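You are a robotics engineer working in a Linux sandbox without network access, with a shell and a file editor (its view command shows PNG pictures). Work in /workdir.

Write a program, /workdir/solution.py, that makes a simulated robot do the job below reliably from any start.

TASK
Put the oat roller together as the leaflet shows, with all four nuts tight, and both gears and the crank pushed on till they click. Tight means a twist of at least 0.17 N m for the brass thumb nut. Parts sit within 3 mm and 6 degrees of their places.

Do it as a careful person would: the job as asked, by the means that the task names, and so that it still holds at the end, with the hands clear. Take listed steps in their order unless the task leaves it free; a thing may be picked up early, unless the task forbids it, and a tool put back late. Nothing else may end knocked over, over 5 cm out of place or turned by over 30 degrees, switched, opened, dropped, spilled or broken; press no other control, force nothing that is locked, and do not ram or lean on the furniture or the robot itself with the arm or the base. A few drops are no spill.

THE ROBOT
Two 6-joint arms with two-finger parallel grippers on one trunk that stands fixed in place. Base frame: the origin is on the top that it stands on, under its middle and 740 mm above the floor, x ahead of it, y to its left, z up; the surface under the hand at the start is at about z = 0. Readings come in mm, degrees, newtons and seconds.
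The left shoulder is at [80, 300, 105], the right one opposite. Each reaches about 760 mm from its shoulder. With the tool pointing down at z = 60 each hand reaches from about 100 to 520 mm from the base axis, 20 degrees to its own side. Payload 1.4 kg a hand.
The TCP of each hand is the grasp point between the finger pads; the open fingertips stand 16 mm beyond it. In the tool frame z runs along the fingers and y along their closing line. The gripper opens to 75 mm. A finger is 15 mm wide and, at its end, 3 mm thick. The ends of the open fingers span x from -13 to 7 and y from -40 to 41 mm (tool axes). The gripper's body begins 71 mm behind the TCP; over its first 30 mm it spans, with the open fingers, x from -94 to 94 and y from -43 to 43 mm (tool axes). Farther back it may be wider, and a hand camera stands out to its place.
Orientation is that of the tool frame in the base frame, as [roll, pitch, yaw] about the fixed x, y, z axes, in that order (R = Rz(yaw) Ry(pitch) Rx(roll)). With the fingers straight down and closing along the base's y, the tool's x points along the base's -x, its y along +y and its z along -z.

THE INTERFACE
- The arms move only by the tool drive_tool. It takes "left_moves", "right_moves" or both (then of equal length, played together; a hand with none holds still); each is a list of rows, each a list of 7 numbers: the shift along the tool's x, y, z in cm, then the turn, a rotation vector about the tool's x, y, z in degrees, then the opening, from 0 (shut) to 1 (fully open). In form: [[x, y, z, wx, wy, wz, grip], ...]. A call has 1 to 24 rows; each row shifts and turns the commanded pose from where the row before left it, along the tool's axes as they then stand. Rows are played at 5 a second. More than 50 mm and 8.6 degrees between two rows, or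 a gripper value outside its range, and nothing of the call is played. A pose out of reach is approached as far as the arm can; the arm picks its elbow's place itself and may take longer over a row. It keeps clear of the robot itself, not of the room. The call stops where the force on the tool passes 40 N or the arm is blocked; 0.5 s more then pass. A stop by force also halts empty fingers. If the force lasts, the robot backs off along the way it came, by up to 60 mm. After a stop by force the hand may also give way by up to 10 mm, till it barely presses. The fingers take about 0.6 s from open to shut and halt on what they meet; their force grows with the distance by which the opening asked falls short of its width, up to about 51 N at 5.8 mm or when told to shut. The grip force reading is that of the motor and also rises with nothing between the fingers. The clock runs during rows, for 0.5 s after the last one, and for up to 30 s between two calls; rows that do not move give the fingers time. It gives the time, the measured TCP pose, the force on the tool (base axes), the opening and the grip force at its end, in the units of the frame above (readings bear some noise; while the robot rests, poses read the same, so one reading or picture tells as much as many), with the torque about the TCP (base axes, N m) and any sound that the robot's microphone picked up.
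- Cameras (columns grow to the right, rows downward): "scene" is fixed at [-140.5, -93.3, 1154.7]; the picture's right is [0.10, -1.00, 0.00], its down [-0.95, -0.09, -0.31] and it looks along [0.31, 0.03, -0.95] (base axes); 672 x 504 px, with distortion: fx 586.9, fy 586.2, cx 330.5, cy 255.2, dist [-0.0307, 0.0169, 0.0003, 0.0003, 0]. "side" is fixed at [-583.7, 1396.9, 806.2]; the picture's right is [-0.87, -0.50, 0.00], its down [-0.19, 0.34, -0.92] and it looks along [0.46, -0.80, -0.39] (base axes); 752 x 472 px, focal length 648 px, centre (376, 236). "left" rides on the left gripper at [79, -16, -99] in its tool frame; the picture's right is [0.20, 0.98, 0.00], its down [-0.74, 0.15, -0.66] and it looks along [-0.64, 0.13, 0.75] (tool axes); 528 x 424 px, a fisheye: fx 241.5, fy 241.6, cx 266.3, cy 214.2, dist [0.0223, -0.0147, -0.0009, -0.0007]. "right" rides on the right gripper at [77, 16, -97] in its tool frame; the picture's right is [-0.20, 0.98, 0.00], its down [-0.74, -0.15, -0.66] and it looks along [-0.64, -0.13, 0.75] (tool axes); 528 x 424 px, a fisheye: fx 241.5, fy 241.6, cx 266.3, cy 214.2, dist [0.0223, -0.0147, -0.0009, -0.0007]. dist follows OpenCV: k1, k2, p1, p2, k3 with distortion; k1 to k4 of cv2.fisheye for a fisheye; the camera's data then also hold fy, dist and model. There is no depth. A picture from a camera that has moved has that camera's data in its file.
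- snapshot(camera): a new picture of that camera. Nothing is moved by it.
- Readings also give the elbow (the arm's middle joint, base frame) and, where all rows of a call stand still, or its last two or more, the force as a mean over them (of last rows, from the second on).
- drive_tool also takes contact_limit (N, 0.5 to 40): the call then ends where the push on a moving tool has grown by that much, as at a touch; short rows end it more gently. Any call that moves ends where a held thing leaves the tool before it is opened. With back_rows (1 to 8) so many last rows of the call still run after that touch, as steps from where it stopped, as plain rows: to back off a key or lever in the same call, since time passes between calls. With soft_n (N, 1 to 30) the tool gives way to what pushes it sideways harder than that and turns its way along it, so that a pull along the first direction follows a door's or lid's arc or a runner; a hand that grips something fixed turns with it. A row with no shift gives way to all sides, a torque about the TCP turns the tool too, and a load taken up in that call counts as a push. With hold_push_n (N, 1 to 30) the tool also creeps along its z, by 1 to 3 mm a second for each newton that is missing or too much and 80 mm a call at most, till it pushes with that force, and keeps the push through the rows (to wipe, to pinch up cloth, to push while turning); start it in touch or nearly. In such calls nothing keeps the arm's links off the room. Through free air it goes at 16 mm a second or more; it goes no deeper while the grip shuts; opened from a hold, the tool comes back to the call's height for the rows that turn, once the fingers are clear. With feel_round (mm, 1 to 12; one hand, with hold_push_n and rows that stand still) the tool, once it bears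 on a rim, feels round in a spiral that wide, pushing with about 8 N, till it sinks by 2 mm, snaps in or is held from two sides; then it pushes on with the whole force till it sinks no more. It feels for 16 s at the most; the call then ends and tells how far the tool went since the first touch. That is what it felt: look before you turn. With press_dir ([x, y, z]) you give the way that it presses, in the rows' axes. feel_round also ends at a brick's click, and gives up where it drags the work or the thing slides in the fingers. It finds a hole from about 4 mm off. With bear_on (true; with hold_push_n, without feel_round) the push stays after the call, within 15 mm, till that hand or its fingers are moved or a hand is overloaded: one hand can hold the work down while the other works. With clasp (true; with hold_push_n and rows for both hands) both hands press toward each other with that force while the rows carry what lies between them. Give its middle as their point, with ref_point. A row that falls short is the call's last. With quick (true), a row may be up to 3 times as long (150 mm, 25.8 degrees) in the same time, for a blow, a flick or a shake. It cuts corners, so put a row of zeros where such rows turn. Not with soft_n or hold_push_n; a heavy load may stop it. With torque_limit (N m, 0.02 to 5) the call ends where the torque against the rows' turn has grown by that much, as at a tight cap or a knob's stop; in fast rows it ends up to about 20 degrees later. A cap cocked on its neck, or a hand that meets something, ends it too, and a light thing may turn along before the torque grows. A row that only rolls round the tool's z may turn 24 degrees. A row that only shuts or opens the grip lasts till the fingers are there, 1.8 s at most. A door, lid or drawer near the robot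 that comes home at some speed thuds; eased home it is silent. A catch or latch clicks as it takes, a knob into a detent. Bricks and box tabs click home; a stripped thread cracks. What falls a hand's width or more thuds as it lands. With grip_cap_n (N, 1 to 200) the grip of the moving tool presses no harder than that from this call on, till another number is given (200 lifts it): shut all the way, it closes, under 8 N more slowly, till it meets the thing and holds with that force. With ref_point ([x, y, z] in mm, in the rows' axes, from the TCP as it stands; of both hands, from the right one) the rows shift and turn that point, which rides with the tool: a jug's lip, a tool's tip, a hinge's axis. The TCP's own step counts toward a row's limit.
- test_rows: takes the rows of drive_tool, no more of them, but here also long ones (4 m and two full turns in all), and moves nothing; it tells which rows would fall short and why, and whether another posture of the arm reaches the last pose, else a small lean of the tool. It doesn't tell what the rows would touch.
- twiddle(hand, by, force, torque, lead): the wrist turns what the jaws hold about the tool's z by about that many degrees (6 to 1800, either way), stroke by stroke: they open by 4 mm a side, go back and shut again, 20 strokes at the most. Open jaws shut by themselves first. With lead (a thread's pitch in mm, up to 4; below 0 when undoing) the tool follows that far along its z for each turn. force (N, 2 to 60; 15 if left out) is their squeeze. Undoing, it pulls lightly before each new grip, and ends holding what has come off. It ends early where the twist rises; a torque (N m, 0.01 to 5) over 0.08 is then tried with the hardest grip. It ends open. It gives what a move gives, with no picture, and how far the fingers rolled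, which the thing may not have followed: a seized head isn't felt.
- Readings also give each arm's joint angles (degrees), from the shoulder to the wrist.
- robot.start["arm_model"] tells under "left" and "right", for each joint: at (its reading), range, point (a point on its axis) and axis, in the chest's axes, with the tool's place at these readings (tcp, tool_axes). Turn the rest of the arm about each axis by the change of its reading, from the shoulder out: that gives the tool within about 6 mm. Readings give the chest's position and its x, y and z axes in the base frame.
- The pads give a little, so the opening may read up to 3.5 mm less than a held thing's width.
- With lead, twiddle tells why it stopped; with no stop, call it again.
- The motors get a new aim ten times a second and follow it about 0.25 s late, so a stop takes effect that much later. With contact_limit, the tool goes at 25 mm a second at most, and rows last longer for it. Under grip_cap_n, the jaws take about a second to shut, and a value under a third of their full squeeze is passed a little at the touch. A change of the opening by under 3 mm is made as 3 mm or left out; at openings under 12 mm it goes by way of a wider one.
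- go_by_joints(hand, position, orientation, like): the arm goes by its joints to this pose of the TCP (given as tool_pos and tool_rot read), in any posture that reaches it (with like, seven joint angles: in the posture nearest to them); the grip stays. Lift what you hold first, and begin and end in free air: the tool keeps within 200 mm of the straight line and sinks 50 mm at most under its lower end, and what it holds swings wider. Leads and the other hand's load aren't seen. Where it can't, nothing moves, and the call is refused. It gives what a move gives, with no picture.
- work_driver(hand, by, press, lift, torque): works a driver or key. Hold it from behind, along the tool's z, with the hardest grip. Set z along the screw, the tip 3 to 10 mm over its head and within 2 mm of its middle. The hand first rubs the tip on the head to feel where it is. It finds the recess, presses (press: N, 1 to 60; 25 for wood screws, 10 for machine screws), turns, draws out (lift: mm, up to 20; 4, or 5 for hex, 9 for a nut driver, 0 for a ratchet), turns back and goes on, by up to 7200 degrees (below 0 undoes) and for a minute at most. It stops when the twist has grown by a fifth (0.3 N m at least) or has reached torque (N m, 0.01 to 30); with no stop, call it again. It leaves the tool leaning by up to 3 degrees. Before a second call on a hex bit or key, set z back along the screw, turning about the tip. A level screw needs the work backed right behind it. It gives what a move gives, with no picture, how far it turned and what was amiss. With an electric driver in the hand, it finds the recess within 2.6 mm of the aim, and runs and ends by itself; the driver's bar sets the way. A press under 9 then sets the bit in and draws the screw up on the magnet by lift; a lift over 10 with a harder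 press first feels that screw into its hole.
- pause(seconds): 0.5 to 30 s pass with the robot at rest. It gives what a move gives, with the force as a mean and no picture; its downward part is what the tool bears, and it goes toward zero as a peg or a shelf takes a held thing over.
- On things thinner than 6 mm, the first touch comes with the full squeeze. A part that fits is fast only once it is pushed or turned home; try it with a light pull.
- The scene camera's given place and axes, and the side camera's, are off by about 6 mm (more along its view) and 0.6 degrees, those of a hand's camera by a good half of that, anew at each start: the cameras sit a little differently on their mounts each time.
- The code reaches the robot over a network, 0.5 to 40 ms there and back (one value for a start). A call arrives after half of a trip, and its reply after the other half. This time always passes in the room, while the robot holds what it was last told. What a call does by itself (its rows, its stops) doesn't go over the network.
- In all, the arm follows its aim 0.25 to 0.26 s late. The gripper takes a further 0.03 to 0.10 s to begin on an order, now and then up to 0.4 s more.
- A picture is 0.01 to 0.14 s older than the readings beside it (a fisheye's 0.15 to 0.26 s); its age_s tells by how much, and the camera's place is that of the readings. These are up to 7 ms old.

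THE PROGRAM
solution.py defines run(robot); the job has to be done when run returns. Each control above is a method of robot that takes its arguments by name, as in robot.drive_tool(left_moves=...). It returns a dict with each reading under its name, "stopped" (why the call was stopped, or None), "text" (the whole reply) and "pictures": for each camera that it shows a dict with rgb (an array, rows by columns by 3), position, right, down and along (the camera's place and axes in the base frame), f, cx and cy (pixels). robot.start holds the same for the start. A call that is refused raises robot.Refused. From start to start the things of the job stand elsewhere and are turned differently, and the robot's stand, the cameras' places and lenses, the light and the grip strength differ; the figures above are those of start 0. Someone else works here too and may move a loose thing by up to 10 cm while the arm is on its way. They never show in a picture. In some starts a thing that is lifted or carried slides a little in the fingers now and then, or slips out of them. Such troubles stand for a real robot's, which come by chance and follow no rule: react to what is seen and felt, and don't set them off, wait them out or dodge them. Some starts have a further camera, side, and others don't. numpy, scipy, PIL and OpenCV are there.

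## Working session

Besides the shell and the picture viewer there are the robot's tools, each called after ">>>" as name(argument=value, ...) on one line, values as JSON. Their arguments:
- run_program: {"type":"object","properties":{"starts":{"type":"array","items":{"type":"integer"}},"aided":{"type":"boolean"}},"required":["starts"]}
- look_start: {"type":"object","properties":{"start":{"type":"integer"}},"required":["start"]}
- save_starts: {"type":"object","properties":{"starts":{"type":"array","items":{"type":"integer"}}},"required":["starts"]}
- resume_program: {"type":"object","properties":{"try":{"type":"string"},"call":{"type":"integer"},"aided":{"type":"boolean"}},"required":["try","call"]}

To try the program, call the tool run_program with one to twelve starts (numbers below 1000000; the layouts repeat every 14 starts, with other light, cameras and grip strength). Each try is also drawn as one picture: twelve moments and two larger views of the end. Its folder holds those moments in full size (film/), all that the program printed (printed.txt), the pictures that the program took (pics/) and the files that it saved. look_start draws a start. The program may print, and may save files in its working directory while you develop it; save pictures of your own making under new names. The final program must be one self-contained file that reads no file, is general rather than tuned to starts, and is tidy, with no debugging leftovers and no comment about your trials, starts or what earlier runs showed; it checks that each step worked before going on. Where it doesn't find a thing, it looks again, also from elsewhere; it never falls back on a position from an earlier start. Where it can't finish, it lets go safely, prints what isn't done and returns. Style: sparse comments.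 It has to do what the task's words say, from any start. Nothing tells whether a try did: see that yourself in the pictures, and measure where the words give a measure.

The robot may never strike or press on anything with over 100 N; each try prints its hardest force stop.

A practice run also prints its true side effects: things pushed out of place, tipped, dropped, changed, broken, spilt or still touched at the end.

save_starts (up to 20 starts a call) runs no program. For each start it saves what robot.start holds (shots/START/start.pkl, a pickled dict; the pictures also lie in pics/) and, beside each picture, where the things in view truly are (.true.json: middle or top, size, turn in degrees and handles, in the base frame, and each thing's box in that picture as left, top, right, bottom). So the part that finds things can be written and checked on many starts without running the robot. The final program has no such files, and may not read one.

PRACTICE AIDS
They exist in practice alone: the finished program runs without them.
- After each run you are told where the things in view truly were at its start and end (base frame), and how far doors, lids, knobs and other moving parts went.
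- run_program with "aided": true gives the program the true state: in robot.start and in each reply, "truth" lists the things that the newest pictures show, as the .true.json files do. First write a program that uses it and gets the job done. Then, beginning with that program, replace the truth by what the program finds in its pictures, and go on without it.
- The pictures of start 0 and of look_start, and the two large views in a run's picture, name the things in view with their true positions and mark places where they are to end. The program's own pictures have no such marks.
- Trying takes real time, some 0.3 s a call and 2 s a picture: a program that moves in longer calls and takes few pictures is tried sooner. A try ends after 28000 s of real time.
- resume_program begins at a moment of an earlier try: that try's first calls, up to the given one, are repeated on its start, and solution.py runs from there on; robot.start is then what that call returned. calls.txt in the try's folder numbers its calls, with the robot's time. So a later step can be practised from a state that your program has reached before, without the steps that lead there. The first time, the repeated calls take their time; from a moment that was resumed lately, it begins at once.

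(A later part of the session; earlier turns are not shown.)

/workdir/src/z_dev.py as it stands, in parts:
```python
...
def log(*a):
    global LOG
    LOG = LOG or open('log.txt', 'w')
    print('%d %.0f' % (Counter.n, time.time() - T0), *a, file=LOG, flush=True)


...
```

```bash
cd /workdir && L=runs/022_start50/log.txt; awk '/STEP OK fit bar/{c++} c>=2' $L | grep -vE "  look|  scene|settle|^ |^Trace|^Trouble|^$" | cut -c1-200 | awk '{$2="";print}' | sed -E 's/([0-9]\.[0-9]{2})[0-9]+/\1/g' | head -150
```

```text
336  STEP OK fit bar clock 733.9
337  FETCH white gear [] [2.2, 3.4, 3.9]
337  DRAW white gear [ 719. -410. 6.] 668 [[0.01, 0.98, -0.21], [0.59, 0.16, 0.79], [0.81, -0.14, -0.57]] [23.02 -3.8 4.4 ] [-29.59 4.95 -0. ] 2.9 5.0
342  over [ 0.65 -1.72 5.58] [-6.53 1.42 0.2 ] [-14.5 60.84 54.62 8.7 86.59 72.78] None
343  pressed [-3.36 -0.1 -3.74] [-4.12 0.89 4.85] None
344  drawn [-32.34 4.45 -3.19] [ 4.75 -1.1 3.83] None
346  after [-33.44 8.66 0.01] 0.55
346  MAKE WAY hopper -23.42 ['white gear']
346  RELAY hopper [ 542. -378. 38.] 8 0 [244. 24.]
346  PICK hopper right [ 542. -378. -0.] tool z [ 0.43 -0.26 -0.87] x [-0.74 0.44 -0.5 ] centre [ 0. 44.5 71.5] cost 0.3 1.15 6
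353  closed 2.9 for 3 rel [-0.1 -0.2 -0.2 0.2 0.3 0.8]
355  in hand [-2.8 -0.6 2. 0.1 -0.6 0.8] 0.87 F [-1.98 0.46 -2.62] [-0.04 0. -0.01]
355  CARRY hopper 0.2 tool z [ 0.3 0.42 -0.86]
358  in hand [-2.7 -0.6 2. 0.3 -0.6 0.4] 0.84 F [-0.21 0.25 -0.14] [-0.06 -0.07 0.01]
364  TRUTH differs ['brass gear [ 823. -403.]']
364  GONE brass gear False 0.07 [ 775. -455. 6.]
365  TRUTH differs ['brass gear [ 823. -403.]']
365  find brass gear [ 821. -399.] 0 1.00
368  find brass gear [ 821. -399.] 0 1.00
368  FETCH white gear [5.8] [2.2, 3.5, 3.9]
368  PICK white gear right [ 685. -402. -0.] tool z [ 0.62 -0.17 -0.77] x [-0.74 0.2 -0.64] centre [0. 0. 9.] cost 0.83 5.75 6
375  closed 34.1 for 35 rel [ 0. -0.1 -0.1 0.5 0.3 0.3]
377  in hand [ 0.1 -0.3 -0.3 1.8 0. 1.6] 0.89 F [-2.88 0.28 -0.82] [-0.01 -0.02 0.03]
377  CARRY white gear 3.5 tool z [ 0.09 0.78 -0.62]
380  in hand [ 0.1 -0.2 -0.2 0.9 -0.1 2.8] 0.94 F [ 2.5 -1.55 0.08] [-0.01 0.02 0.01]
382  in hand [ 0.1 -0.2 -0.2 0.8 -0.1 3. ] 0.90 F [ 0.73 -0.9 -0.2 ] [ 0. 0.03 -0.01]
384  bite (0, 0) left 9.4 of 12 F [-2.01 -3.27 0.03] [0.09 0.01 0.03] off [ 0.1 -0.3 -0.2 -0.4 0.5 9.4]
387  in hand [ 0.1 -0.1 -0.2 0.7 -0.1 3.2] 0.92 F [ 0.86 -0.72 -0.5 ] [0. 0. 0.]
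392  bite (0, 0) left 9.1 of 12 F [ 0.96 -5.21 0.44] [ 0.07 -0.02 0. ] off [-0. -0. -0.3 0.7 -0.2 9.1]
395  in hand [ 0.1 -0.2 -0.2 0.6 -0.1 3.3] 0.91 F [-1.05 0.49 -0.08] [0. 0.02 0.01]
399  bite (1, 0) left 9.2 of 12 F [ 2.7 -3.65 0.93] [0.02 0.02 0.05] off [-0. -0.2 -0.2 2.4 -0.2 9.2]
402  in hand [ 0.1 -0.2 -0.2 0.6 -0.1 3.3] 0.95 F [-1.59 1.44 -0.5 ] [ 0.01 -0.01 0.01]
409  bite (-1, 0) left 8.6 of 12 F [-1.15 -5.52 1.42] [ 0.02 -0.04 0.02] off [ 0.2 -0.3 -0.3 -0.3 -0.1 8.6]
412  in hand [ 0.1 -0.3 -0.3 0.6 -0.1 3.3] 0.90 F [-1.38 0.98 0.25] [0.02 0.02 0.01]
417  bite (0, 1) left 8.7 of 12 F [-1.29 -5.32 0.76] [ 0.04 -0.03 0.06] off [ 0.3 -0.4 -0.2 0.2 0.8 8.7]
420  in hand [ 0.1 -0.3 -0.2 0.4 -0.1 3.6] 0.87 F [ 2.08 -0.91 -0.46] [0. 0.02 0. ]
422  bite (0, -1) left 8.8 of 12 F [ 0.69 -5.68 0.84] [ 0.01 -0.01 0. ] off [-0.3 -0.1 -0.4 0.7 -2.4 8.8]
425  in hand [ 0.1 -0.4 -0.2 0.3 -0.1 3.7] 0.90 F [-2.3 1.5 -0.42] [0. 0.01 0.02]
432  bite (1.5, 1.2) left 8.7 of 12 F [ 2. -5.62 0.03] [ 0.01 -0.01 0.01] off [-0.3 -0.4 0. 2.6 1.2 8.7]
433  ! ["stopped in row 3 (right hand): the force on the tool changed by as much as was asked; the commanded pose now lies on the row's line, as far along as the tool got"]
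433  slide 0 F [-1.2 0. 0.7] [-0.08 0.03 0.04] off [-0.2 -0.8 0. 4.5 0.3 9.4] stopped in row 3 (right hand): the force on the tool changed by as much as was asked; the commanded pose now
435  ! ["stopped in row 3 (right hand): the force on the tool changed by as much as was asked; the commanded pose now lies on the row's line, as far along as the tool got"]
435  slide 1 F [-1.5 0.6 0.9] [-0.01 0.05 0.02] off [-0.4 -0.6 -0.3 0.9 1.4 9.3] stopped in row 3 (right hand): the force on the tool changed by as much as was asked; the commanded pose now
437  ! ["stopped in row 3 (right hand): the force on the tool changed by as much as was asked; the commanded pose now lies on the row's line, as far along as the tool got"]
438  in hand [ 0.1 -0.6 -0. 0.2 -0.1 3.9] 0.94 F [-1.5 1.7 0.2] [-0.06 0.06 -0.04]
438  slide 2 F [-1.5 1.7 0.2] [-0.06 0.06 -0.04] off [ 0.2 -0. 0. 0.3 -0.2 10.7] stopped in row 3 (right hand): the force on the tool changed by as much as was asked; the commanded pose now
440  ! ["stopped in row 3 (right hand): the force on the tool changed by as much as was asked; the commanded pose now lies on the row's line, as far along as the tool got"]
440  slide 3 F [-3.6 0.9 -0.3] [-0.05 0.09 -0.02] off [ 0. -0.3 -0.1 1.3 -0.3 10.1] stopped in row 3 (right hand): the force on the tool changed by as much as was asked; the commanded pose now
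442  ! ["stopped in row 3 (right hand): the force on the tool changed by as much as was asked; the commanded pose now lies on the row's line, as far along as the tool got"]
442  slide 4 F [-0.5 0.2 0.4] [-0.1 0.03 -0.01] off [-0.1 -0.2 0. -0.2 0.4 10.4] stopped in row 3 (right hand): the force on the tool changed by as much as was asked; the commanded pose now
444  ! ["stopped in row 3 (right hand): the force on the tool changed by as much as was asked; the commanded pose now lies on the row's line, as far along as the tool got"]
445  in hand [ 0. -0.8 0.2 -0.1 -0.1 4.3] 0.92 F [ 1.9 -0.6 -0.3] [0. 0.03 0.03]
445  slide 5 F [ 1.9 -0.6 -0.3] [0. 0.03 0.03] off [ 0.1 0.3 -0. -0.3 -0.7 10.5] stopped in row 3 (right hand): the force on the tool changed by as much as was asked; the commanded pose now li
447  ! ["stopped in row 4 (right hand): the force on the tool changed by as much as was asked; the commanded pose now lies on the row's line, as far along as the tool got"]
447  slide 6 F [-1.4 -2.3 1. ] [-0.01 0.06 0.02] off [ 0.1 -0.3 -0.4 -0.1 -1.2 10.5] stopped in row 4 (right hand): the force on the tool changed by as much as was asked; the commanded pose now
448  push 6 F 23.9 [ -7.57 -22.64 6.7 ] [-0.01 -0.01 -0.04] off [-4.16 -5.58 -1.16] 1.3 False
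449  push 12 F 21.2 [ -6.54 -20.17 2.9 ] [-0.09 0.03 0.07] off [-3. -3.09 -3.36] 1.4 False
450  push 18 F 24.2 [-11.79 -21.52 2.11] [-0.06 0.01 0.07] off [-2.87 -2.16 -3.32] 1.3 False
451  push 24 F 26.1 [-12.67 -23.23 -0.83] [-0.07 -0.03 0.02] off [-0.88 -0.43 -2.98] 1.3 False
452  push 30 F 30.3 [ -7.91 -29.33 0.5 ] [-0.27 0.11 0.07] off [ 0.06 0.7 -2.48] 1.1 False
456  MISFIT white gear 0.31
458  MISFIT white gear 0.56 [-1.9 13.2 0.8 0.9] [ 0.6 -0.4 0.4 4.9 -12.3 -1.9]
458  TROUBLE Trouble('the white gear does not sit right')
460  FETCH white gear [] [2.2, 3.4, 3.6]
460  TROUBLE Trouble('the white gear cannot be reached')
462  FETCH white gear [] [2.2, 3.4, 3.6]
462  TROUBLE Trouble('the white gear cannot be reached')
464  FETCH white gear [] [2.2, 3.4, 3.6]
464  TROUBLE Trouble('the white gear cannot be reached')
466  FETCH white gear [] [2.2, 3.4, 3.6]
466  TROUBLE Trouble('the white gear cannot be reached')
467  ! ['right hand out of reach, approached as far as the arm can: row 3 (row 3: joint 4 at its end (1 is at the shoulder); short by 4.0 mm and 0.0 degrees)']
468  FETCH white gear [] [2.2, 3.4, 3.6]
468  TROUBLE Trouble('the white gear cannot be reached')
468  STEP FAILED fit white gear ~~~~~~~~~~^^^^^^
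<run_path>.Trouble:  white gear cannot be reached
469  FETCH brass gear [] [2.7, 2.8, 3.1]
469  DRAW brass gear [ 822. -399. 6.] 768 [[0.33, 0.94, -0.0], [0.32, -0.11, 0.94], [0.89, -0.31, -0.34]] [0.01 0.05 6. ] [-69.39 -9.25 -0. ] 2.7 5.0
474  over [0.33 0.16 6.18] [-8.34 0.93 1.49] [ -8.2 77.42 36.43 -4.18 100.87 94.39] None
475  pressed [-2.56 -0.51 -4.58] [ 1.3 -0.29 5.15] None
476  drawn [-69.91 -6.69 -4.19] [ 5.35 -0.53 2.96] None
478  after [-65.54 -3.86 0.01] 0.71
478  DRAW brass gear [ 755. -402. 6.] 703 [[-0.05, -0.97, -0.23], [-0.44, 0.23, -0.87], [0.9, 0.06, -0.44]] [19.78 -2.86 4.4 ] [-69.25 10.2 -0. ] 1.2 5.0
484  over [ 0.53 -0.55 6.51] [-5.53 0.77 0.61] [ -7.29 63.51 56.76 -4.76 80.59 -79.63] None
485  pressed [-2.08 0.72 -4.25] [-2.86 0.15 5.56] None
486  drawn [-69.78 11.18 -3.87] [ 4.99 -1.28 3.56] None
488  after [-71.9 11. 0.02] 0.64
489  FETCH brass gear [5.2] [2.8, 2.8, 3.0]
489  PICK brass gear right [ 684. -392. 0.] tool z [ 0.62 -0.17 -0.77] x [-0.74 0.2 -0.64] centre [0. 0. 9.] cost 0.83 5.17 6
496  closed 26.2 for 27.5 rel [-0. 0.1 0.2 -0.4 -0.1 0.3]
498  in hand [-0.1 -0.7 0.1 0. -0. 0.2] 0.93 F [-1.15 0.18 -1.36] [ 0.02 0.01 -0.01]
498  CARRY brass gear 3.0 tool z [ 0.78 0.54 -0.32]
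500  in hand [-0.1 -0.9 0.2 0. 0. 0.2] 0.90 F [ 1.93 -0.33 -1.17] [-0.04 0.05 -0.02]
502  in hand [-0.2 -0.7 0.5 -0.1 0. 0.2] 0.87 F [-0.19 -0.8 0.68] [0. 0. 0.03]
507  bite (0, 0) left 22.9 of 26 F [-2.65 -8.28 2.4 ] [0.02 0.04 0.06] off [-0.1 -0.6 0.3 1.9 0.5 22.9]
510  in hand [-0.2 -1.6 0.6 0. 0. 0.3] 0.79 F [-1.8 0.66 0.2 ] [0.02 0.02 0.03]
517  bite (0, 0) left 21.9 of 26 F [ 0.2 -1.23 2.28] [0.03 0. 0. ] off [-0.1 0.2 0. -0.7 0.5 21.9]
518  slide 0 F [-0.7 -0.37 0.12] [-0.03 0.01 0.04] off [-0.1 0.2 -0.1 -1.6 -0.4 2.9] None
519  push 6 F 3.0 [ 1.53 -3.64 -1.74] [0.01 0.02 0.01] off [-2.8 1.88 1.05] 0.7 False
520  push 12 F 5.6 [-2.1 -5.2 -0.95] [-0.09 0.03 -0.11] off [-2.97 2.43 0.77] 0.9 False
521  push 18 F 8.7 [-1.29 -8.73 -3.34] [-0.04 0.02 -0.12] off [-2.53 3.07 1.39] 1.2 False
522  ! ['heard: snap']
522  push 24 F 13.8 [ -4.06 -13.22 -2.47] [-0.14 0.01 -0.13] off [-3.07 5.18 1.26] 1.7 True
526  MISFIT brass gear 0.77 [0.8 1.3 0.8 0.8] [ 0.2 0.7 -0.1 -1.3 -0.1 0.8]
527  TRUTH base [ 432. -166.] -108 bra[ 53. -17.5 96. ]-91
527  STEP OK fit brass gear clock 1100.0
528  FETCH crank [] [1.9, 2.0, 2.0]
528  DRAW crank [ 692. -565. 11.] 686 [[0.37, 0.79, -0.48], [0.49, 0.27, 0.83], [0.79, -0.55, -0.29]] [46.58 -9.74 9.27] [-64.55 27.09 -0. ] 1.0 5.0
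533  over [ 0.89 -0.86 5.68] [-5.56 2.33 1.28] [-22.69 64.04 59.75 -17.63 102.18 63.98] None
534  pressed [-1.42 0.7 -3.88] [ 2.94 -1.34 5.46] None
535  drawn [-66.33 27.75 -3.38] [ 4.24 -1.96 3.42] None
537  after [-65.34 28.95 0. ] 0.64
537  DRAW crank [ 626. -538. 11.] 614 [[-0.45, 0.47, -0.76], [0.52, 0.83, 0.2], [0.73, -0.31, -0.62]] [46.44 -9.69 9.27] [-32.27 13.55 -0. ] 0.7 5.0
542  over [ 1.76 -0.06 5.42] [-5.75 1.81 -0.36] [-22.34 57.32 51.2 18.77 91.08 15.58] None
543  pressed [-6.12 1.48 -5.55] [ 3.01 -1.73 5.04] None
544  drawn [-36.07 13.44 -5.38] [ 4.33 -1.38 3.6 ] None
546  after [-38.03 17.72 0.02] 0.61
546  DRAW crank [ 588. -520. 11.] 572 [[-0.45, 0.47, -0.76], [0.52, 0.83, 0.2], [0.73, -0.3, -0.62]] [46.54 -9.55 9.26] [-32.32 13.43 -0. ] 0.6 5.0
551  over [-0.84 1.41 5.04] [-3.74 1.19 0.11] [-22.24 44.52 74.95 7.56 90.84 15.51] None
552  pressed [-4.79 2.85 -5.02] [-1.38 0.68 2.34] None
553  drawn [-36.58 14.95 -4.99] [ 4.45 -1.91 2.34] None
555  after [-37.36 14.84 0.02] 0.65
555  RELAY crank [ 551. -505. 11.] 4 16 None
555  RELAY crank [ 551. -505. 11.] 4 0 [118. 68.]
555  PICK crank right [ 511. -494. 11.] tool z [ 0.43 0.26 -0.87] x [-0.74 -0.45 -0.5 ] centre [ 14. -0. -24.] cost 0.78 2.02 6
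561  closed 5.3 for 6 rel [-0.2 -0. 0. -0.1 0.4 -0. ]
563  in hand [-0.1 -0. 0.1 0.4 -0.1 -0.4] 0.93 F [-2.75 1.65 -1.84] [ 0. -0.01 0.02]
563  CARRY crank 1.1 tool z [-0.02 0.5 -0.87]
566  in hand [-0.1 -0.1 0.1 0.6 -0. -0.5] 0.96 F [-0.55 0.3 0.58] [-0.03 0.02 0.01]
572  FETCH crank [5.1] [1.9, 2.0, 2.0]
572  PICK crank right [119. 69. 11.] tool z [-0. -0. -1.] x [ 1. 0.03 -0. ] centre [ 40. -0. -55.] cost 1.0 5.08 6
580  closed 20.9 for 22 rel [ 0.2 0.1 -0. 0.4 -0.4 0.1]
582  in hand [ 0. -0. 0.1 0.2 -0.1 0.5] 0.80 F [ 0.33 0.31 -2.05] [ 0.02 -0.06 -0.01]
582  CARRY crank 3.1 tool z [ 0.25 -0.08 -0.97]
585  in hand [ 0.1 -0.4 0.2 0. -0.1 0.9] 0.83 F [-0.07 -0.11 -0.31] [0. 0.02 0.01]
587  in hand [ 0.1 -0.4 0.2 -0. -0.1 0.9] 0.86 F [-2.64 -0.6 -1.71] [ 0. -0.03 0.05]
594  bite (0, 0) left 8.0 of 13 F [-5.63 -1.72 -2.39] [-0.07 -0.07 0.04] off [-0.2 0.1 -0.1 8. 1.1 -0.3]
595  slide 0 F [-1.65 -0.53 -1.08] [0.01 0.01 0.04] off [-0.2 0.2 0.1 2.4 -0.2 0. ] None
598  MISFIT crank 0.24
600  MISFIT crank 0.22
601  TRUTH differs ['crank [ 301. -318.]']
601  find crank [ 298. -314.] -10 1.00
601  TROUBLE Trouble('the crank does not sit right')
603  FETCH crank [] [2.0, 2.0, 2.0]
603  RELAY crank [ 334. -294. 11.] 5 16 None
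603  RELAY crank [ 334. -294. 11.] 5 0 [122. 64.]
603  PICK crank right [ 298. -314. 11.] tool z [ 0.05 0.25 -0.97] x [-0.2 -0.95 -0.26] centre [ 14. -0. -24.] cost 0.55 1.47 6
612  closed 5.3 for 6 rel [-0.2 -0.1 0.2 -0.2 0.2 0.4]
614  in hand [-0.2 0.3 -0.2 -1. -0. 0.9] 0.93 F [-1.03 0.23 -1.74] [-0.03 0.02 -0.01]
614  CARRY crank 1.0 tool z [-0.04 0.25 -0.97]
```

```bash
cd /workdir && cat > mont.py <<'E'
import sys, cv2, numpy as np
# mont.py DIR cols scale n1 n2 ... [crop=x0,y0,x1,y1]
d, cols, sc = sys.argv[1], int(sys.argv[2]), float(sys.argv[3])
crop = next((list(map(int, a[5:].split(','))) for a in sys.argv[4:] if a.startswith('crop=')), None)
ims = []
for n in sys.argv[4:]:
    if n.startswith('crop='): continue
    dd, n = (n.split(':') if ':' in n else (d, n))
    im = cv2.imread('runs/%s/ov/%s.jpg' % (dd, n))
    if im is None: print('none', n); continue
    if crop: im = im[crop[1]:crop[3], crop[0]:crop[2]]
    im = cv2.resize(im, None, fx=sc, fy=sc, interpolation=cv2.INTER_AREA if sc < 1 else cv2.INTER_CUBIC)
    cv2.putText(im, n, (5, 20), 0, 0.7, (255, 255, 0), 2); ims.append(im)
while len(ims) % cols: ims.append(0 * ims[0])
cv2.imwrite('/tmp/m.png', np.vstack([np.hstack(ims[i:i + cols]) for i in range(0, len(ims), cols)]))
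E
cat > lg.sh <<'E'
# lg.sh RUN FROM TO [all]: compact log between two call numbers
awk -v a=$2 -v b=$3 '$1 ~ /^[0-9]+$/ && $1>=a && $1<=b {$2=""; print}' runs/$1/log.txt | { if [ -z "$4" ]; then grep -vE "  look|  scene|settle|  ! .\"stopped in"; else cat; fi; } | sed -E 's/([0-9]\.[0-9]{2})[0-9]+/\1/g; s/stopped in row [0-9]+ \([a-z]+ hand\)://; s/the force on the tool changed.*/CONTACT/' | cut -c1-${W:-200}
E
sh lg.sh 022_start50 378 390 all; python3 mont.py 022_start50 2 1.0 380 382 387 445 crop=200,250,900,800
```

```text
380  look right pic380 [1.3 0.5] bas65 lid89 hop82 fra88 fra79 cra68 flu79 bla76 box79 bar83 bar92 whi89 nut85 nut93 nut89
380  in hand [ 0.1 -0.2 -0.2 0.9 -0.1 2.8] 0.94 F [ 2.5 -1.55 0.08] [-0.01 0.02 0.01]
382  look right pic382 [0.8 0.2] bas66 lid82 hop82 fra72 fra73 cra66 flu76 bla74 box85 bar84 bar91 whi86 nut95 nut89
382  in hand [ 0.1 -0.2 -0.2 0.8 -0.1 3. ] 0.90 F [ 0.73 -0.9 -0.2 ] [ 0. 0.03 -0.01]
383  settle [ 0.23 0.1 -0.21]
384  bite (0, 0) left 9.4 of 12 F [-2.01 -3.27 0.03] [0.09 0.01 0.03] off [ 0.1 -0.3 -0.2 -0.4 0.5 9.4]
387  look right pic387 [0.8 0.1] bas66 lid86 hop82 fra89 fra72 flu72 bla68 box81 bar89 bar88 whi88 nut95 nut90
387  in hand [ 0.1 -0.1 -0.2 0.7 -0.1 3.2] 0.92 F [ 0.86 -0.72 -0.5 ] [0. 0. 0.]
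```

View /tmp/m.png

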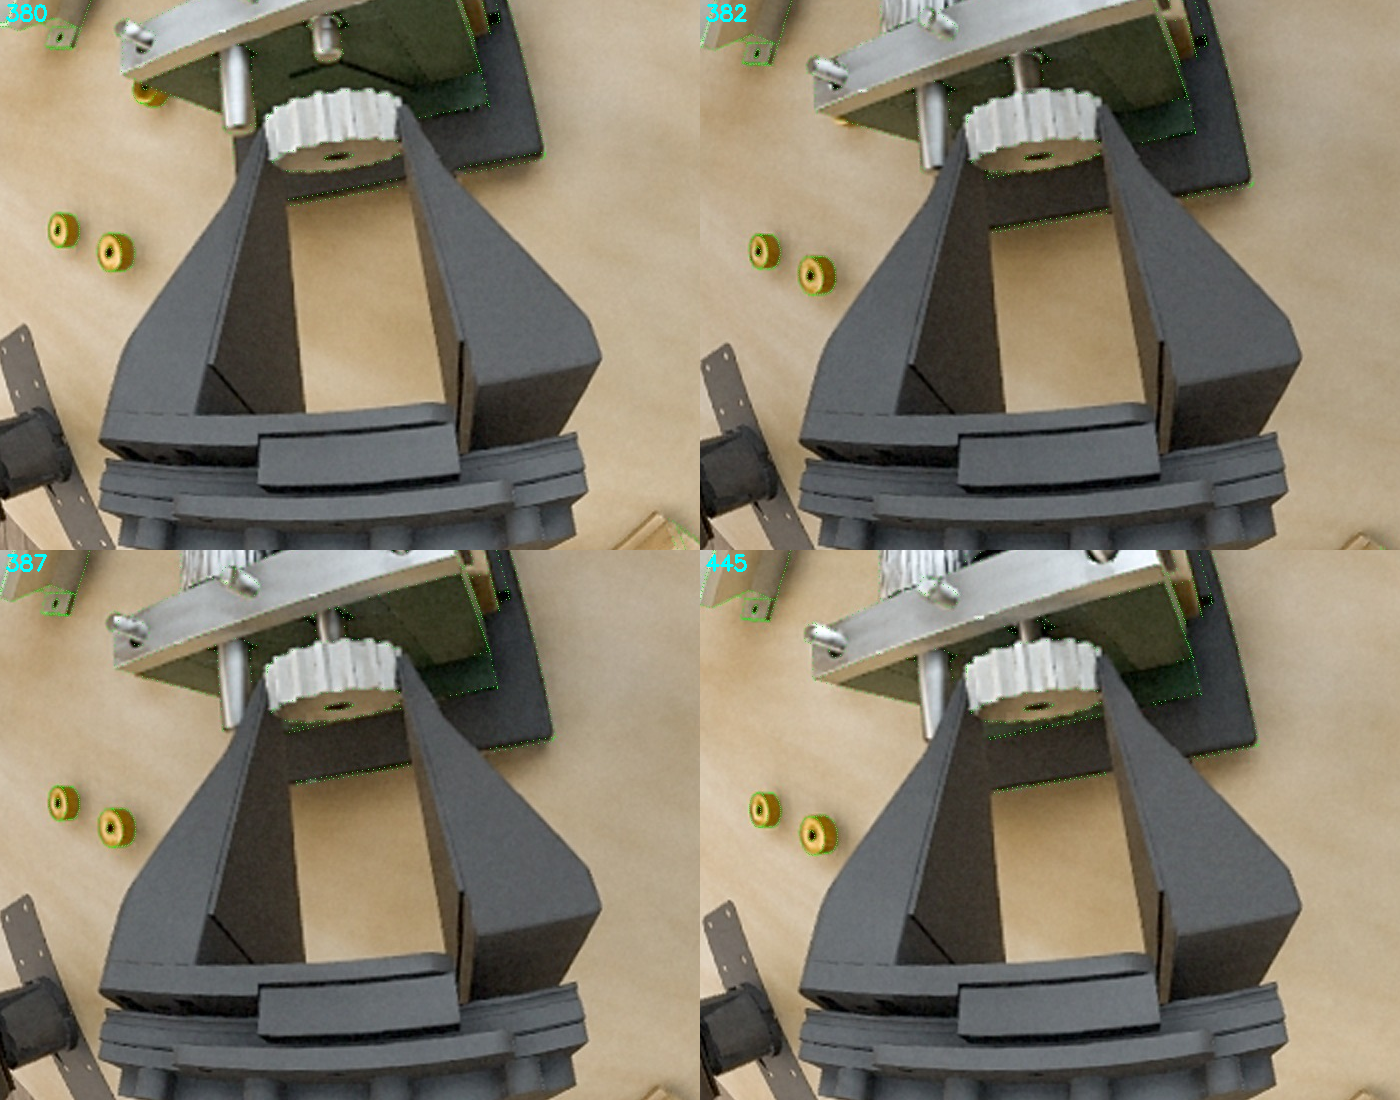

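```bash
cd /workdir && sh lg.sh 022_start50 368 377 all;  python3 mont.py 022_start50 3 2.6 371 373 377 380 382 445 crop=440,260,640,450
```

```text
368  look right pic368 [0.8 0.1] lid93 whi36 F99
368  find brass gear [ 821. -399.] 0 1.00
368  FETCH white gear [5.8] [2.2, 3.5, 3.9]
368  PICK white gear right [ 685. -402. -0.] tool z [ 0.62 -0.17 -0.77] x [-0.74 0.2 -0.64] centre [0. 0. 9.] cost 0.83 5.75 6
370  look right pic370 [1.1 0.3] lid50 cra65 whi78 bra77 F92
372  look right pic372 [0.9 0.2] lid62 cra70 whi77 bra75 F92
374  settle [-0.09 0.28 -0.49]
375  closed 34.1 for 35 rel [ 0. -0.1 -0.1 0.5 0.3 0.3]
377  look right pic377 [0.8 0.1] lid60 cra66 whi86 bra98
377  in hand [ 0.1 -0.3 -0.3 1.8 0. 1.6] 0.89 F [-2.88 0.28 -0.82] [-0.01 -0.02 0.03]
377  CARRY white gear 3.5 tool z [ 0.09 0.78 -0.62]
none 371
none 373[ WARN:0@0.011] global loadsave.cpp:275 findDecoder imread_('runs/022_start50/ov/371.jpg'): can't open/read file: check file path/integrity
[ WARN:0@0.011] global loadsave.cpp:275 findDecoder imread_('runs/022_start50/ov/373.jpg'): can't open/read file: check file path/integrity
```

View /tmp/m.png

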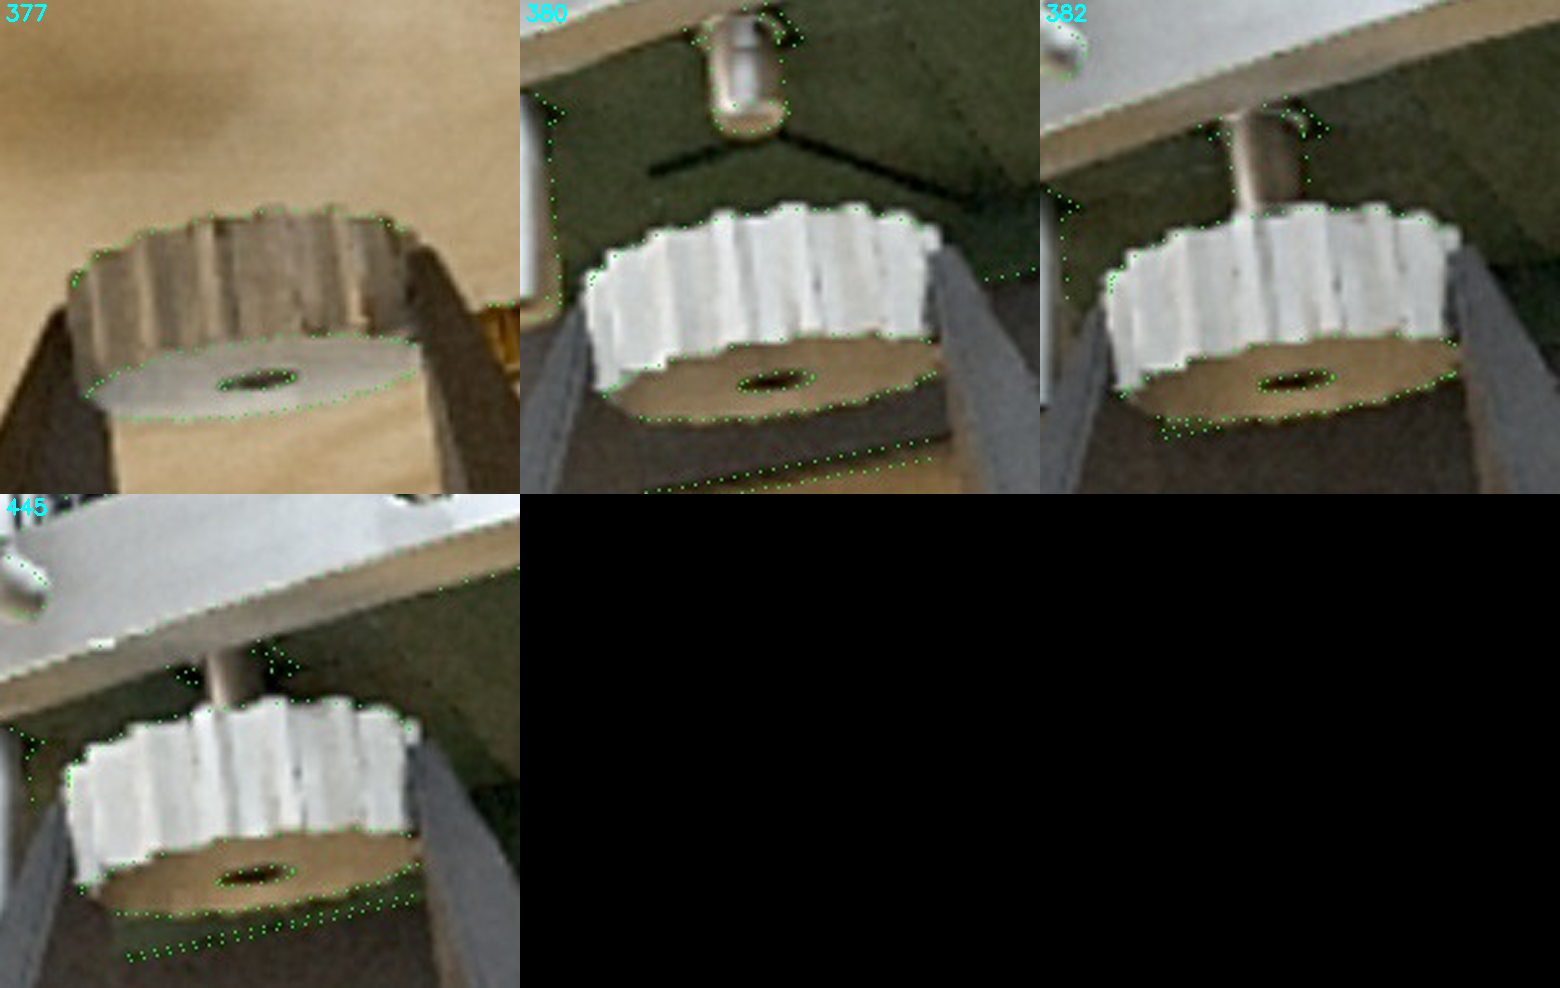

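```bash
cd /workdir && cat src/e_world.py src/c_view.py
```

```text
# ---------------------------------------------------------------- what is known: one Kalman filter for arms, cameras and things

def spread(turn_deg, shift_mm):
    return np.r_[np.radians(np.broadcast_to(turn_deg, 3)), np.broadcast_to(shift_mm, 3)].astype(float)


class Thing:
    """A rigid thing; rel is its pose on its parent (a hand, another thing, or the table if None)."""

    def __init__(self, world, kind):
        self.kind, self.shape = kind, shape_of(kind)
        self.at = world.add(np.ones(6))
        self.rel, self.parent = np.eye(4), None
        self.lost, self.match, self.shown, self.sure = True, None, 1.0, 1.0
        self.stood, self.seat, self.turned, self.clicked, self.done = None, None, 0.0, False, False

    @property
    def pose(self):
        return self.rel if self.parent is None else self.parent.pose @ self.rel

    @property
    def middle(self):
        return apply(self.pose, self.shape.middle)

    def jacobian(self, size):
        J = np.zeros((6, size)) if self.parent is None else adjoint(inv(self.rel)) @ self.parent.jacobian(size)
        J[:, self.at] += np.eye(6)
        return J

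    def save(self):
        return self.rel

    def correct(self, saved, dx):
        self.rel = nudge(saved, dx[self.at])


class Track:
    """The edges of one shape that a picture should show."""

    def __init__(self, view, shape, Z, blockers, thing=None):
        self.view, self.thing, self.shape = view, thing, shape
        eye = inv(Z)[:3, 3]
        P = self.shape.edges(eye)
        Pc = apply(Z, P)
        shown = np.flatnonzero(view.inside(Pc, view.lens.project(Pc)))
        for shape, B, swell in [(self.shape, Z, -0.25)] + blockers:
            if len(shown):
                I = inv(B)
                shown = shown[~shape.hides(I[:3, 3], apply(I, Pc[shown]), swell)]
        self.shown = shown
        self.slop = np.zeros(6)
        if len(shown):
            self.lay(Z)

    def lay(self, Z):
        self.Z = Z
        self.P = self.shape.edges(inv(Z)[:3, 3])[self.shown]
        self.uv, self.n, g, length = self.view.trace(apply(Z, self.P), self.shape.along[self.shown] @ Z[:3, :3].T)
        g = g @ Z[:3, :3]
        self.J = np.c_[np.cross(self.P, g), g]
        self.share = np.minimum(length * self.shape.step / 3, 1)

    def measure(self, Z, reach):
        self.lay(Z)
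        self.offset, self.strength = self.view.peaks(self.uv, self.n, reach)

    def normal_equations(self, change, blur):
        offset, w = associate(self.offset, self.strength, self.J @ change, blur)
        self.hit = w * (np.abs(offset - self.J @ change) < 1.0)
        w = w * self.share / (0.3 + 0.4 * blur * blur)
        return self.J.T @ (self.J * w[:, None]), self.J.T @ (w * offset)

    @property
    def quality(self):
        return float(np.minimum(self.hit * 1.6, 1) @ self.share / self.share.sum())

    def slide(self, limit, rng):
        """A sample of the edge points: pixels, doubled normal angles, and how the pixels move with the pose."""
        i = rng.permutation(len(self.P))[:limit]
        J = np.stack([self.view.lens.project(apply(nudge(self.Z, e), self.P[i])) - self.uv[i] for e in np.eye(6) * 1e-3], -1)
        n = self.n[i]
        return self.uv[i], np.c_[n[:, 0] ** 2 - n[:, 1] ** 2, 2 * n[:, 0] * n[:, 1]] * self.share[i, None], J * 1e3


class FingerTrack(Track):
    """The outline of the dark fingers against whatever lies behind them."""

    def __init__(self, view, hand, Z):
        self.view, self.thing, self.shape = view, hand, finger_shape(round(hand.opening, 1))
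        self.shown, self.slop = np.arange(len(self.shape.point)), np.zeros(6)
        self.lay(Z)
        eye, d = inv(Z)[:3, 3], unit(self.J[:, 3:])
        a, b = (self.shape.hides(eye, eye + (self.P + k * d - eye) * 3, 0) for k in (0.7, -0.7))
        self.shown = np.flatnonzero((a != b) & (self.uv[:, 1] < 270))
        self.outward = np.where(a, -1, 1)[self.shown, None, None]
        self.lay(Z)

    def measure(self, Z, reach):
        super().measure(Z, reach)
        n, grey = self.n[:, None], self.view.soft.mean(2)
        inner, outer = (lookup(grey, self.uv[:, None] + self.offset[..., None] * n + k * self.outward * n) for k in (-2, 2))
        self.strength = self.strength * (outer > 1.3 * inner)


def root(S):
    values, vectors = np.linalg.eigh(S)
    return vectors * np.sqrt(np.maximum(values, 0))


def search(parts, rng, count=3000, starts=5):
    """Of unit-normal draws g, the one that best lays edge pixels uv + J g on the edges seen: (score, g)."""
    def score(G, blur):
        total = sum(np.einsum('mni,ni->m', lookup(view.field(blur), uv + (G @ J.reshape(-1, size).T).reshape(len(G), -1, 2)), angle)
                    for view, uv, angle, J in parts)
        return total / weight - 0.003 * np.sum(G * G, 1)

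    J = np.concatenate([p[3] for p in parts])
    size, weight = J.shape[2], sum(np.abs(p[2]).sum() for p in parts)
    metric = np.einsum('nij,nik->jk', J, J) / len(J)
    G = rng.normal(size=(count, size)) * 1.3
    G = G[np.argsort(-score(G, 2.5))[:200]]
    found = []
    while len(G) and len(found) < starts:
        g = G[0]
        G = G[np.einsum('mj,jk,mk->m', G - g, metric, G - g) > 9]
        for pixels, blur in ((2.0, 2.5), (1.2, 1.2), (0.8, 1.2), (0.5, 1.2)):
            tries = g + rng.normal(size=(25 * size, size)) @ root(inv(metric / pixels ** 2 + 4 * np.eye(size))).T
            tries[0] = g
            scores = score(tries, blur)
            g = tries[scores.argmax()]
        found.append((scores.max(), g))
    return max(found, key=lambda f: f[0])


class World:
    MODEL_ERROR = spread(0.12, 0.15)

    def __init__(self):
        self.P = np.zeros((0, 0))
        self.hands, self.eyes = [], []
        self.things = [Thing(self, kind) for kind, count in COUNT.items() for _ in range(count)]
        self.rng = np.random.default_rng(1)

    def add(self, sd):
        start = len(self.P)
        self.P = block_diag(self.P, np.diag(np.square(sd)))
        return slice(start, len(self.P))

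    def of(self, *kinds):
        return [t for t in self.things if t.kind in kinds]

    @property
    def known(self):
        return [t for t in self.things if not t.lost]

    def put(self, thing, rel, parent, sd, axes=None):
        """Sets a thing's pose anew; sd is along the axes of the pose `axes` (given in the thing's frame)."""
        thing.rel, thing.parent, thing.lost = rel, parent, False
        self.P[thing.at, :] = self.P[:, thing.at] = 0
        self.loosen(thing, sd, axes)

    def loosen(self, thing, sd, axes=None):
        A = np.eye(6) if axes is None else adjoint(axes)
        self.P[thing.at, thing.at] += A @ np.diag(np.square(sd)) @ A.T

    def hand_over(self, thing, parent):
        """Lets a thing ride on another parent from now on."""
        J, T = thing.jacobian(len(self.P)), thing.pose
        thing.parent, thing.rel = parent, T if parent is None else inv(parent.pose) @ T
        if parent is not None:
            J = J - adjoint(inv(thing.rel)) @ parent.jacobian(len(self.P))
        self.P[thing.at, :] = J @ self.P
        self.P[:, thing.at] = self.P @ J.T

    def tie(self, thing, eye):
        """Takes in that a thing on the table was placed from one picture, and so shares that camera's error."""
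        A, ray = np.zeros((6, 6)), apply(inv(eye.camera), thing.middle)
        for k, error in enumerate(np.eye(6) * 1e-4):
            C = nudge(eye.camera, error)
            way = C[:3, :3] @ ray
            spot = C[:3, 3] + way * (thing.middle[2] - C[2, 3]) / way[2]
            T = shift(*spot) @ rz(yaw_of(C @ inv(eye.camera))) @ shift(*-thing.middle) @ thing.pose
            A[:, k] = twist_of(inv(thing.pose) @ T) * 1e4
        self.P[thing.at, :] += A @ self.P[eye.at, :]
        self.P[:, thing.at] += self.P[:, eye.at] @ A.T

    def keep(self):
        return [(x, x.save()) for x in self.things + self.eyes]

    def pin(self, thing, rel, sd, axes=None):
        """Takes in that a thing must be at rel on its parent, to within sd."""
        A = np.eye(6) if axes is None else adjoint(axes)
        S = self.P[thing.at, thing.at] + A @ np.diag(np.square(sd)) @ A.T
        gain = self.P[:, thing.at] @ inv(S)
        self.correct(self.keep(), gain @ twist_of(inv(thing.rel) @ rel))
        self.P -= gain @ S @ gain.T

    def put_on_table(self, thing, T, mm, deg):
        deg = 0.01 if thing.kind in ROUND and abs(T[2, 2]) > 0.9 else deg
        self.put(thing, T, None, spread((0.05, 0.05, deg), (mm, mm, 0.08)), pose(T[:3, :3].T, thing.shape.middle))

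    def blockers(self, eye, skip):
        I = inv(eye.camera)
        out = [(t.shape, I @ t.pose, 0.6) for t in self.known if t is not skip]
        return out + [(hand_shape(round(h.opening)), I @ h.pose, 0.5 if h is eye else 12) for h in self.hands]

    def tracks(self, view, eye, things):
        I = inv(eye.camera)
        out = []
        for t in things:
            if not t.lost and t.kind != 'leaflet' and np.linalg.norm(apply(I, t.middle)) < eye.sight:
                track = Track(view, t.shape, I @ t.pose, self.blockers(eye, t), t)
                if len(track.shown) > 10 and track.share.sum() > 8:
                    out.append(track)
        return out

    def linearise(self, eye, tracks):
        size, I = len(self.P), inv(eye.camera)
        Jc = eye.camera_jacobian(size)
        Zs = [I @ t.thing.pose for t in tracks]
        return Zs, np.vstack([t.thing.jacobian(size) - adjoint(inv(Z)) @ Jc for t, Z in zip(tracks, Zs)])

    def solve(self, eye, tracks, state, schedule):
        """Iterated update; state holds the saved estimate and the correction so far."""
        saved, dx = state
        R = block_diag(*[adjoint(shift(*t.shape.middle)) @ np.diag(self.MODEL_ERROR ** 2)
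                         @ adjoint(shift(*t.shape.middle)).T for t in tracks])
        for reach, blur in schedule:
            Zs, A = self.linearise(eye, tracks)
            S = A @ self.P @ A.T + R
            for t, Z in zip(tracks, Zs):
                t.measure(nudge(Z, t.slop), reach)
            y = y0 = A @ dx + np.concatenate([t.slop for t in tracks])
            for _ in range(3):
                H, b = zip(*[t.normal_equations(d, blur) for t, d in zip(tracks, (y - y0).reshape(-1, 6))])
                H = block_diag(*H)
                gain = inv(np.eye(len(S)) + H @ S)
                u = gain @ (np.concatenate(b) + H @ y0)
                y = S @ u
            dx[:] = self.P @ A.T @ u
            for t, slop in zip(tracks, (R @ u).reshape(-1, 6)):
                t.slop = slop
            self.correct(saved, dx)
        B = self.P @ A.T
        return B @ gain @ H @ B.T

    def correct(self, saved, dx):
        for item, value in saved:
            item.correct(value, dx)

    def seek(self, view, eye, tracks, state, P):
        """A coarse search over what the covariance P leaves open; True if that was more than a pixel or two."""
        A = self.linearise(eye, tracks)[1]
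        parts = [t.slide(max(25, 300 // len(tracks)), self.rng) for t in tracks]
        L = root(P)
        J = np.concatenate([p[2] @ a for p, a in zip(parts, np.split(A @ L, len(tracks)))])
        _, sizes, ways = np.linalg.svd(J.reshape(-1, len(L)) / np.sqrt(len(J)), full_matrices=False)
        if sizes[0] < 1.3:
            return False
        ways = ways[:6].T
        _, g = search([(view, np.vstack([p[0] for p in parts]), np.vstack([p[1] for p in parts]), J @ ways)], self.rng)
        state[1][:] += L @ ways @ g
        self.correct(*state)
        return True

    def observe(self, eye, view, things=None, fingers=False):
        """Updates everything from one picture; each thing's match says how well it showed (None: not in view)."""
        things = self.things if things is None else things
        state = self.keep(), np.zeros(len(self.P))
        own = np.zeros(len(self.P), bool)
        for t in self.things:
            own[t.at] = True
        for t in things:
            t.match = None
        tracks = self.tracks(view, eye, things)
        fixed = [t for t in tracks if t.thing.parent is not eye]
        if fixed:
            P = self.P - self.P[:, own] @ np.linalg.solve(self.P[np.ix_(own, own)] + 1e-10 * np.eye(own.sum()), self.P[own])
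            if self.seek(view, eye, fixed, state, P if eye.settled else self.P):
                tracks = self.tracks(view, eye, things)
        sought = False
        for t in tracks:
            at, P = t.thing.at, np.zeros_like(self.P)
            P[at, at] = self.P[at, at]
            if eye.settled or t.thing.parent is eye:
                sought |= self.seek(view, eye, [t], state, P)
        if sought:
            tracks = self.tracks(view, eye, things)
        extra = [FingerTrack(view, eye, inv(eye.camera) @ eye.pose)] if fingers else []
        if not tracks + extra:
            return []
        wide = [(12, 6), (9, 4), (7, 3)] if not eye.settled else []
        self.solve(eye, tracks + extra, state, wide + [(5, 2), (4, 1.3), (3, 0.9)])
        for t in tracks:
            t.thing.match = t.quality
        good = [t for t in tracks if t.quality > 0.38] + [t for t in extra if t.quality > 0.5]
        if good:
            self.P -= self.solve(eye, good, state, [(3, 0.9), (3, 0.7)])
            self.P = (self.P + self.P.T) / 2
        else:
            self.correct(state[0], 0 * state[1])
        return tracks + extra

    def widen(self, eye, view, thing, spreads, axes):
        """Where a thing showed poorly, seeks it farther and farther off in the same picture."""
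        for sd in spreads:
            match, saved, P = thing.match, self.keep(), self.P.copy()
            if match is None or match > 0.62:
                break
            self.loosen(thing, sd, axes)
            self.observe(eye, view, [thing])
            if (thing.match or 0) < max(match + 0.06, 0.47):
                thing.match, self.P = match, P
                self.correct(saved, np.zeros(len(P)))


class FixedEye:
    sight, q = 3000.0, None

    def __init__(self, world, pic):
        self.camera, self.settled = camera_pose(pic), False
        self.at = world.add(spread(0.6, (5, 5, 12)))
        world.eyes.append(self)

    def camera_at(self, q):
        return self.camera

    def camera_jacobian(self, size):
        J = np.zeros((6, size))
        J[:, self.at] = np.eye(6)
        return J

    def save(self):
        return self.camera

    def correct(self, saved, dx):
        self.camera = nudge(saved, dx[self.at])


class ArmModel:
    """Where an arm truly is for given readings: the errors of its mount, its joints and its camera."""
    CAMERA, STAND, ZERO, SAG, GAIN, PLAY = (slice(6 * i, 6 * i + 6) for i in range(6))
    PLAY_SD = np.array([0.05, 0.05, 0.05, 0.1, 0.1, 0.1])
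    MID = np.array([0, 10, 100, 60, 90, 0])
    MASSES = ((1, (0, 0, 132), 12), (2, (-50, 0, 120), 10), (3, (-40, 0, 50), 4.5), (4, (0, 0, 30), 4), (5, (14, 0, 71), 6))

    def __init__(self, world, side):
        self.world, self.side, self.chain = world, side, Chain(side)
        self.mount = camera_mount(self.chain.sign)
        self.error = np.zeros(36)
        self.at = world.add(np.r_[spread(0.3, (2, 2, 5)), spread((0.8, 0.8, 0.01), (8, 8, 4)), 1, 1, 1, 3, 3, 3,
                                  0, 0.08, 0.08, 0.5, 0.7, 0.7, np.full(6, 0.3), self.PLAY_SD])
        self.q = self.seen_at = self.MID
        self.opening, self.load, self.looks = 75.0, 0.0, 0
        world.hands.append(self)
        world.eyes.append(self)

    @property
    def settled(self):
        return self.looks > 1

    def torques(self, q):
        F = self.chain.frames(q)
        masses = [(k, apply(F[k], p), w) for k, p, w in self.MASSES + ((5, TCP_FROM_WRIST, self.load),)]
        out = []
        for j, a in enumerate(self.chain.axes(F)):
            m = sum(w * (p - F[j][..., :3, 3]) for k, p, w in masses if k >= j) / 1000
            out.append(m[..., 0] * a[..., 1] - m[..., 1] * a[..., 0])
        return np.stack(out, -1)

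    def stand(self, e):
        foot = shift(*self.chain.foot[:2])
        return nudge(foot, e[self.STAND]) @ inv(foot)

    def joint_error(self, q, e, torques):
        return e[self.ZERO] + e[self.SAG] * torques + e[self.GAIN] * (q - self.MID) / 100 + e[self.PLAY]

    def links(self, q):
        F = self.chain.frames(q + self.joint_error(q, self.error, self.torques(q)))
        return [self.stand(self.error) @ f for f in F]

    def tool_at(self, q):
        return self.links(q)[-1] @ shift(*TCP_FROM_WRIST)

    def joints_for(self, T, exact=True):
        """The readings at which the tool is truly at T, and their least margin to a limit."""
        true, margin = self.chain.inverse(inv(self.stand(self.error)) @ T)
        q = true - self.joint_error(true, self.error, 0)
        q = true - self.joint_error(q, self.error, self.torques(q) if exact else np.array([0, 6, 5, 0.3, 0, 0]))
        inner = np.minimum(q - Q_LOW, Q_HIGH - q).min(-1)
        return q, np.where(true[..., 2] < STRAIGHT + 0.01, margin, np.minimum(inner, np.minimum(q[..., 2], true[..., 2]) - STRAIGHT - 8))

    @property
    def pose(self):
        key = self.q.tobytes() + self.error.tobytes() + bytes([int(10 * self.load)])
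        if self.__dict__.get('key') != key:
            self.key, self.tool, self.slopes = key, self.tool_at(self.q), None
        return self.tool

    @property
    def camera(self):
        return self.pose @ nudge(self.mount, self.error[self.CAMERA])

    def camera_at(self, q):
        return self.tool_at(q) @ nudge(self.mount, self.error[self.CAMERA])

    @property
    def sight(self):
        return max(520.0, 1.7 * self.camera[2, 3])

    def jacobian(self, size):
        I = inv(self.pose)
        if self.slopes is None:
            torques = self.torques(self.q)
            true, stand = self.q + self.joint_error(self.q, self.error, torques), self.stand(self.error)
            D = I @ stand @ self.chain.forward(true + 1e-3 * np.eye(6))
            J = np.stack([D[:, 2, 1], D[:, 0, 2], D[:, 1, 0], *D[:, :3, 3].T]) * 1e3
            foot = adjoint(I @ stand @ shift(*self.chain.foot[:2]))
            self.slopes = np.hstack([np.zeros((6, 6)), foot, J, J * torques, J * (self.q - self.MID) / 100, J])
        out = np.zeros((6, size))
        out[:, self.at] = self.slopes
        return out

    def camera_jacobian(self, size):
        J = adjoint(inv(self.camera) @ self.pose) @ self.jacobian(size)
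        J[:, self.at.start:self.at.start + 6] += np.eye(6)
        return J

    def forget_play(self, keep):
        at, P = slice(self.at.stop - 6, self.at.stop), self.world.P
        self.error[self.PLAY] *= keep
        P[at, :] *= keep
        P[:, at] *= keep
        P[at, at] += np.diag(self.PLAY_SD ** 2 * (1 - keep * keep))

    def save(self):
        return self.error.copy()

    def correct(self, saved, dx):
        self.error = saved + dx[self.at]


# ---------------------------------------------------------------- pictures

def lookup(image, uv, mode=cv2.INTER_LINEAR):
    flat = np.clip(np.asarray(uv, np.float32).reshape(-1, 2), -9, 9000)
    grid = np.zeros((len(flat) // 512 + 1, 512, 2), np.float32)
    grid.reshape(-1, 2)[:len(flat)] = flat
    out = cv2.remap(image, grid, None, mode).reshape(grid.size // 2, -1)[:len(flat)]
    return out.reshape(uv.shape[:-1] + image.shape[2:])


class View:
    def __init__(self, pic):
        self.lens = Lens(pic)
        self.rgb = pic['rgb'][..., :3].astype(np.float32)
        self.soft = cv2.GaussianBlur(self.rgb, (0, 0), 0.5)
        grain = np.abs(self.rgb - cv2.blur(self.rgb, (3, 3)))[self.rgb.sum(2) > 60]
        self.floor = 2.0 + 1.2 * float(np.median(grain))
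        self.fields = {}
        self.free = np.ones(self.rgb.shape[:2], np.uint8)

    def field(self, blur):
        """Edge strength with its doubled direction angle, blurred."""
        if not self.fields:
            im = cv2.GaussianBlur(self.rgb, (0, 0), 0.8)
            gx, gy = cv2.Scharr(im, -1, 1, 0) / 32, cv2.Scharr(im, -1, 0, 1) / 32
            a, b = (gx * gx - gy * gy).sum(2), 2 * (gx * gy).sum(2)
            power = np.hypot(a, b)
            size = np.sqrt(power)
            local = cv2.dilate(size, np.ones((5, 5), np.uint8))
            scale = power / (power + 4 * self.floor ** 2) * size / (local + 1e-3) / (power + 1e-3)
            self.fields[0] = np.dstack([a * scale, b * scale]).astype(np.float32)
        if blur not in self.fields:
            self.fields[blur] = cv2.GaussianBlur(self.fields[0], (0, 0), blur) * np.float32(np.hypot(1, blur))
        return self.fields[blur]

    def inside(self, Pc, uv):
        ok = (uv[..., 0] > 3) & (uv[..., 0] < self.lens.w - 4) & (uv[..., 1] > 3) & (uv[..., 1] < self.lens.h - 4)
        return ok & (unit(Pc)[..., 2] > 0.47) & (lookup(self.free, uv, cv2.INTER_NEAREST) > 0)

    def trace(self, Pc, Dc):
        """Pixels of edge points, their normals, and the pixels moved along these per mm."""
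        uv = self.lens.project(Pc)
        J = np.stack([self.lens.project(Pc + 0.05 * e) - uv for e in np.eye(3)], -1) / 0.05
        t = np.einsum('nij,nj->ni', J, Dc)
        n = unit(t)[:, ::-1] * [1, -1]
        return uv, n, np.einsum('ni,nij->nj', n, J), np.linalg.norm(t, axis=1)

    def peaks(self, uv, n, reach):
        """Offsets along n of the colour edges near uv, and their strengths (0 to 1)."""
        s = np.arange(-reach - 1, reach + 1.01, 0.5)
        line = uv[:, None] + s[:, None] * n[:, None]
        t = (n[:, ::-1] * [1, -1])[:, None]
        profile = sum(lookup(self.soft, line + k * t, cv2.INTER_CUBIC) for k in (-1, 0, 1)) / 3
        g = np.linalg.norm(profile[:, 2:] - profile[:, :-2], axis=2)
        a, b, c = g[:, :-2], g[:, 1:-1], g[:, 2:]
        offset = s[2:-2] + 0.25 * np.clip((a - c) / np.minimum(a - 2 * b + c, -1e-6), -1, 1)
        strength = b * b / (b * b + 6 * self.floor ** 2) * np.sqrt(b / (b.max(1, keepdims=True) + 1e-6))
        return offset, np.where((b >= a) & (b > c) & (b > self.floor), strength, 0.0)


def associate(offset, strength, expected, spread):
    """The likeliest edge for each point, and its weight."""
    like = strength * np.exp(-0.5 * ((offset - expected[:, None]) / spread) ** 2)
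    rows, best = np.arange(len(like)), like.argmax(1)
    return offset[rows, best], like[rows, best] ** 2 / (like.sum(1) + 0.1) / 0.9
```

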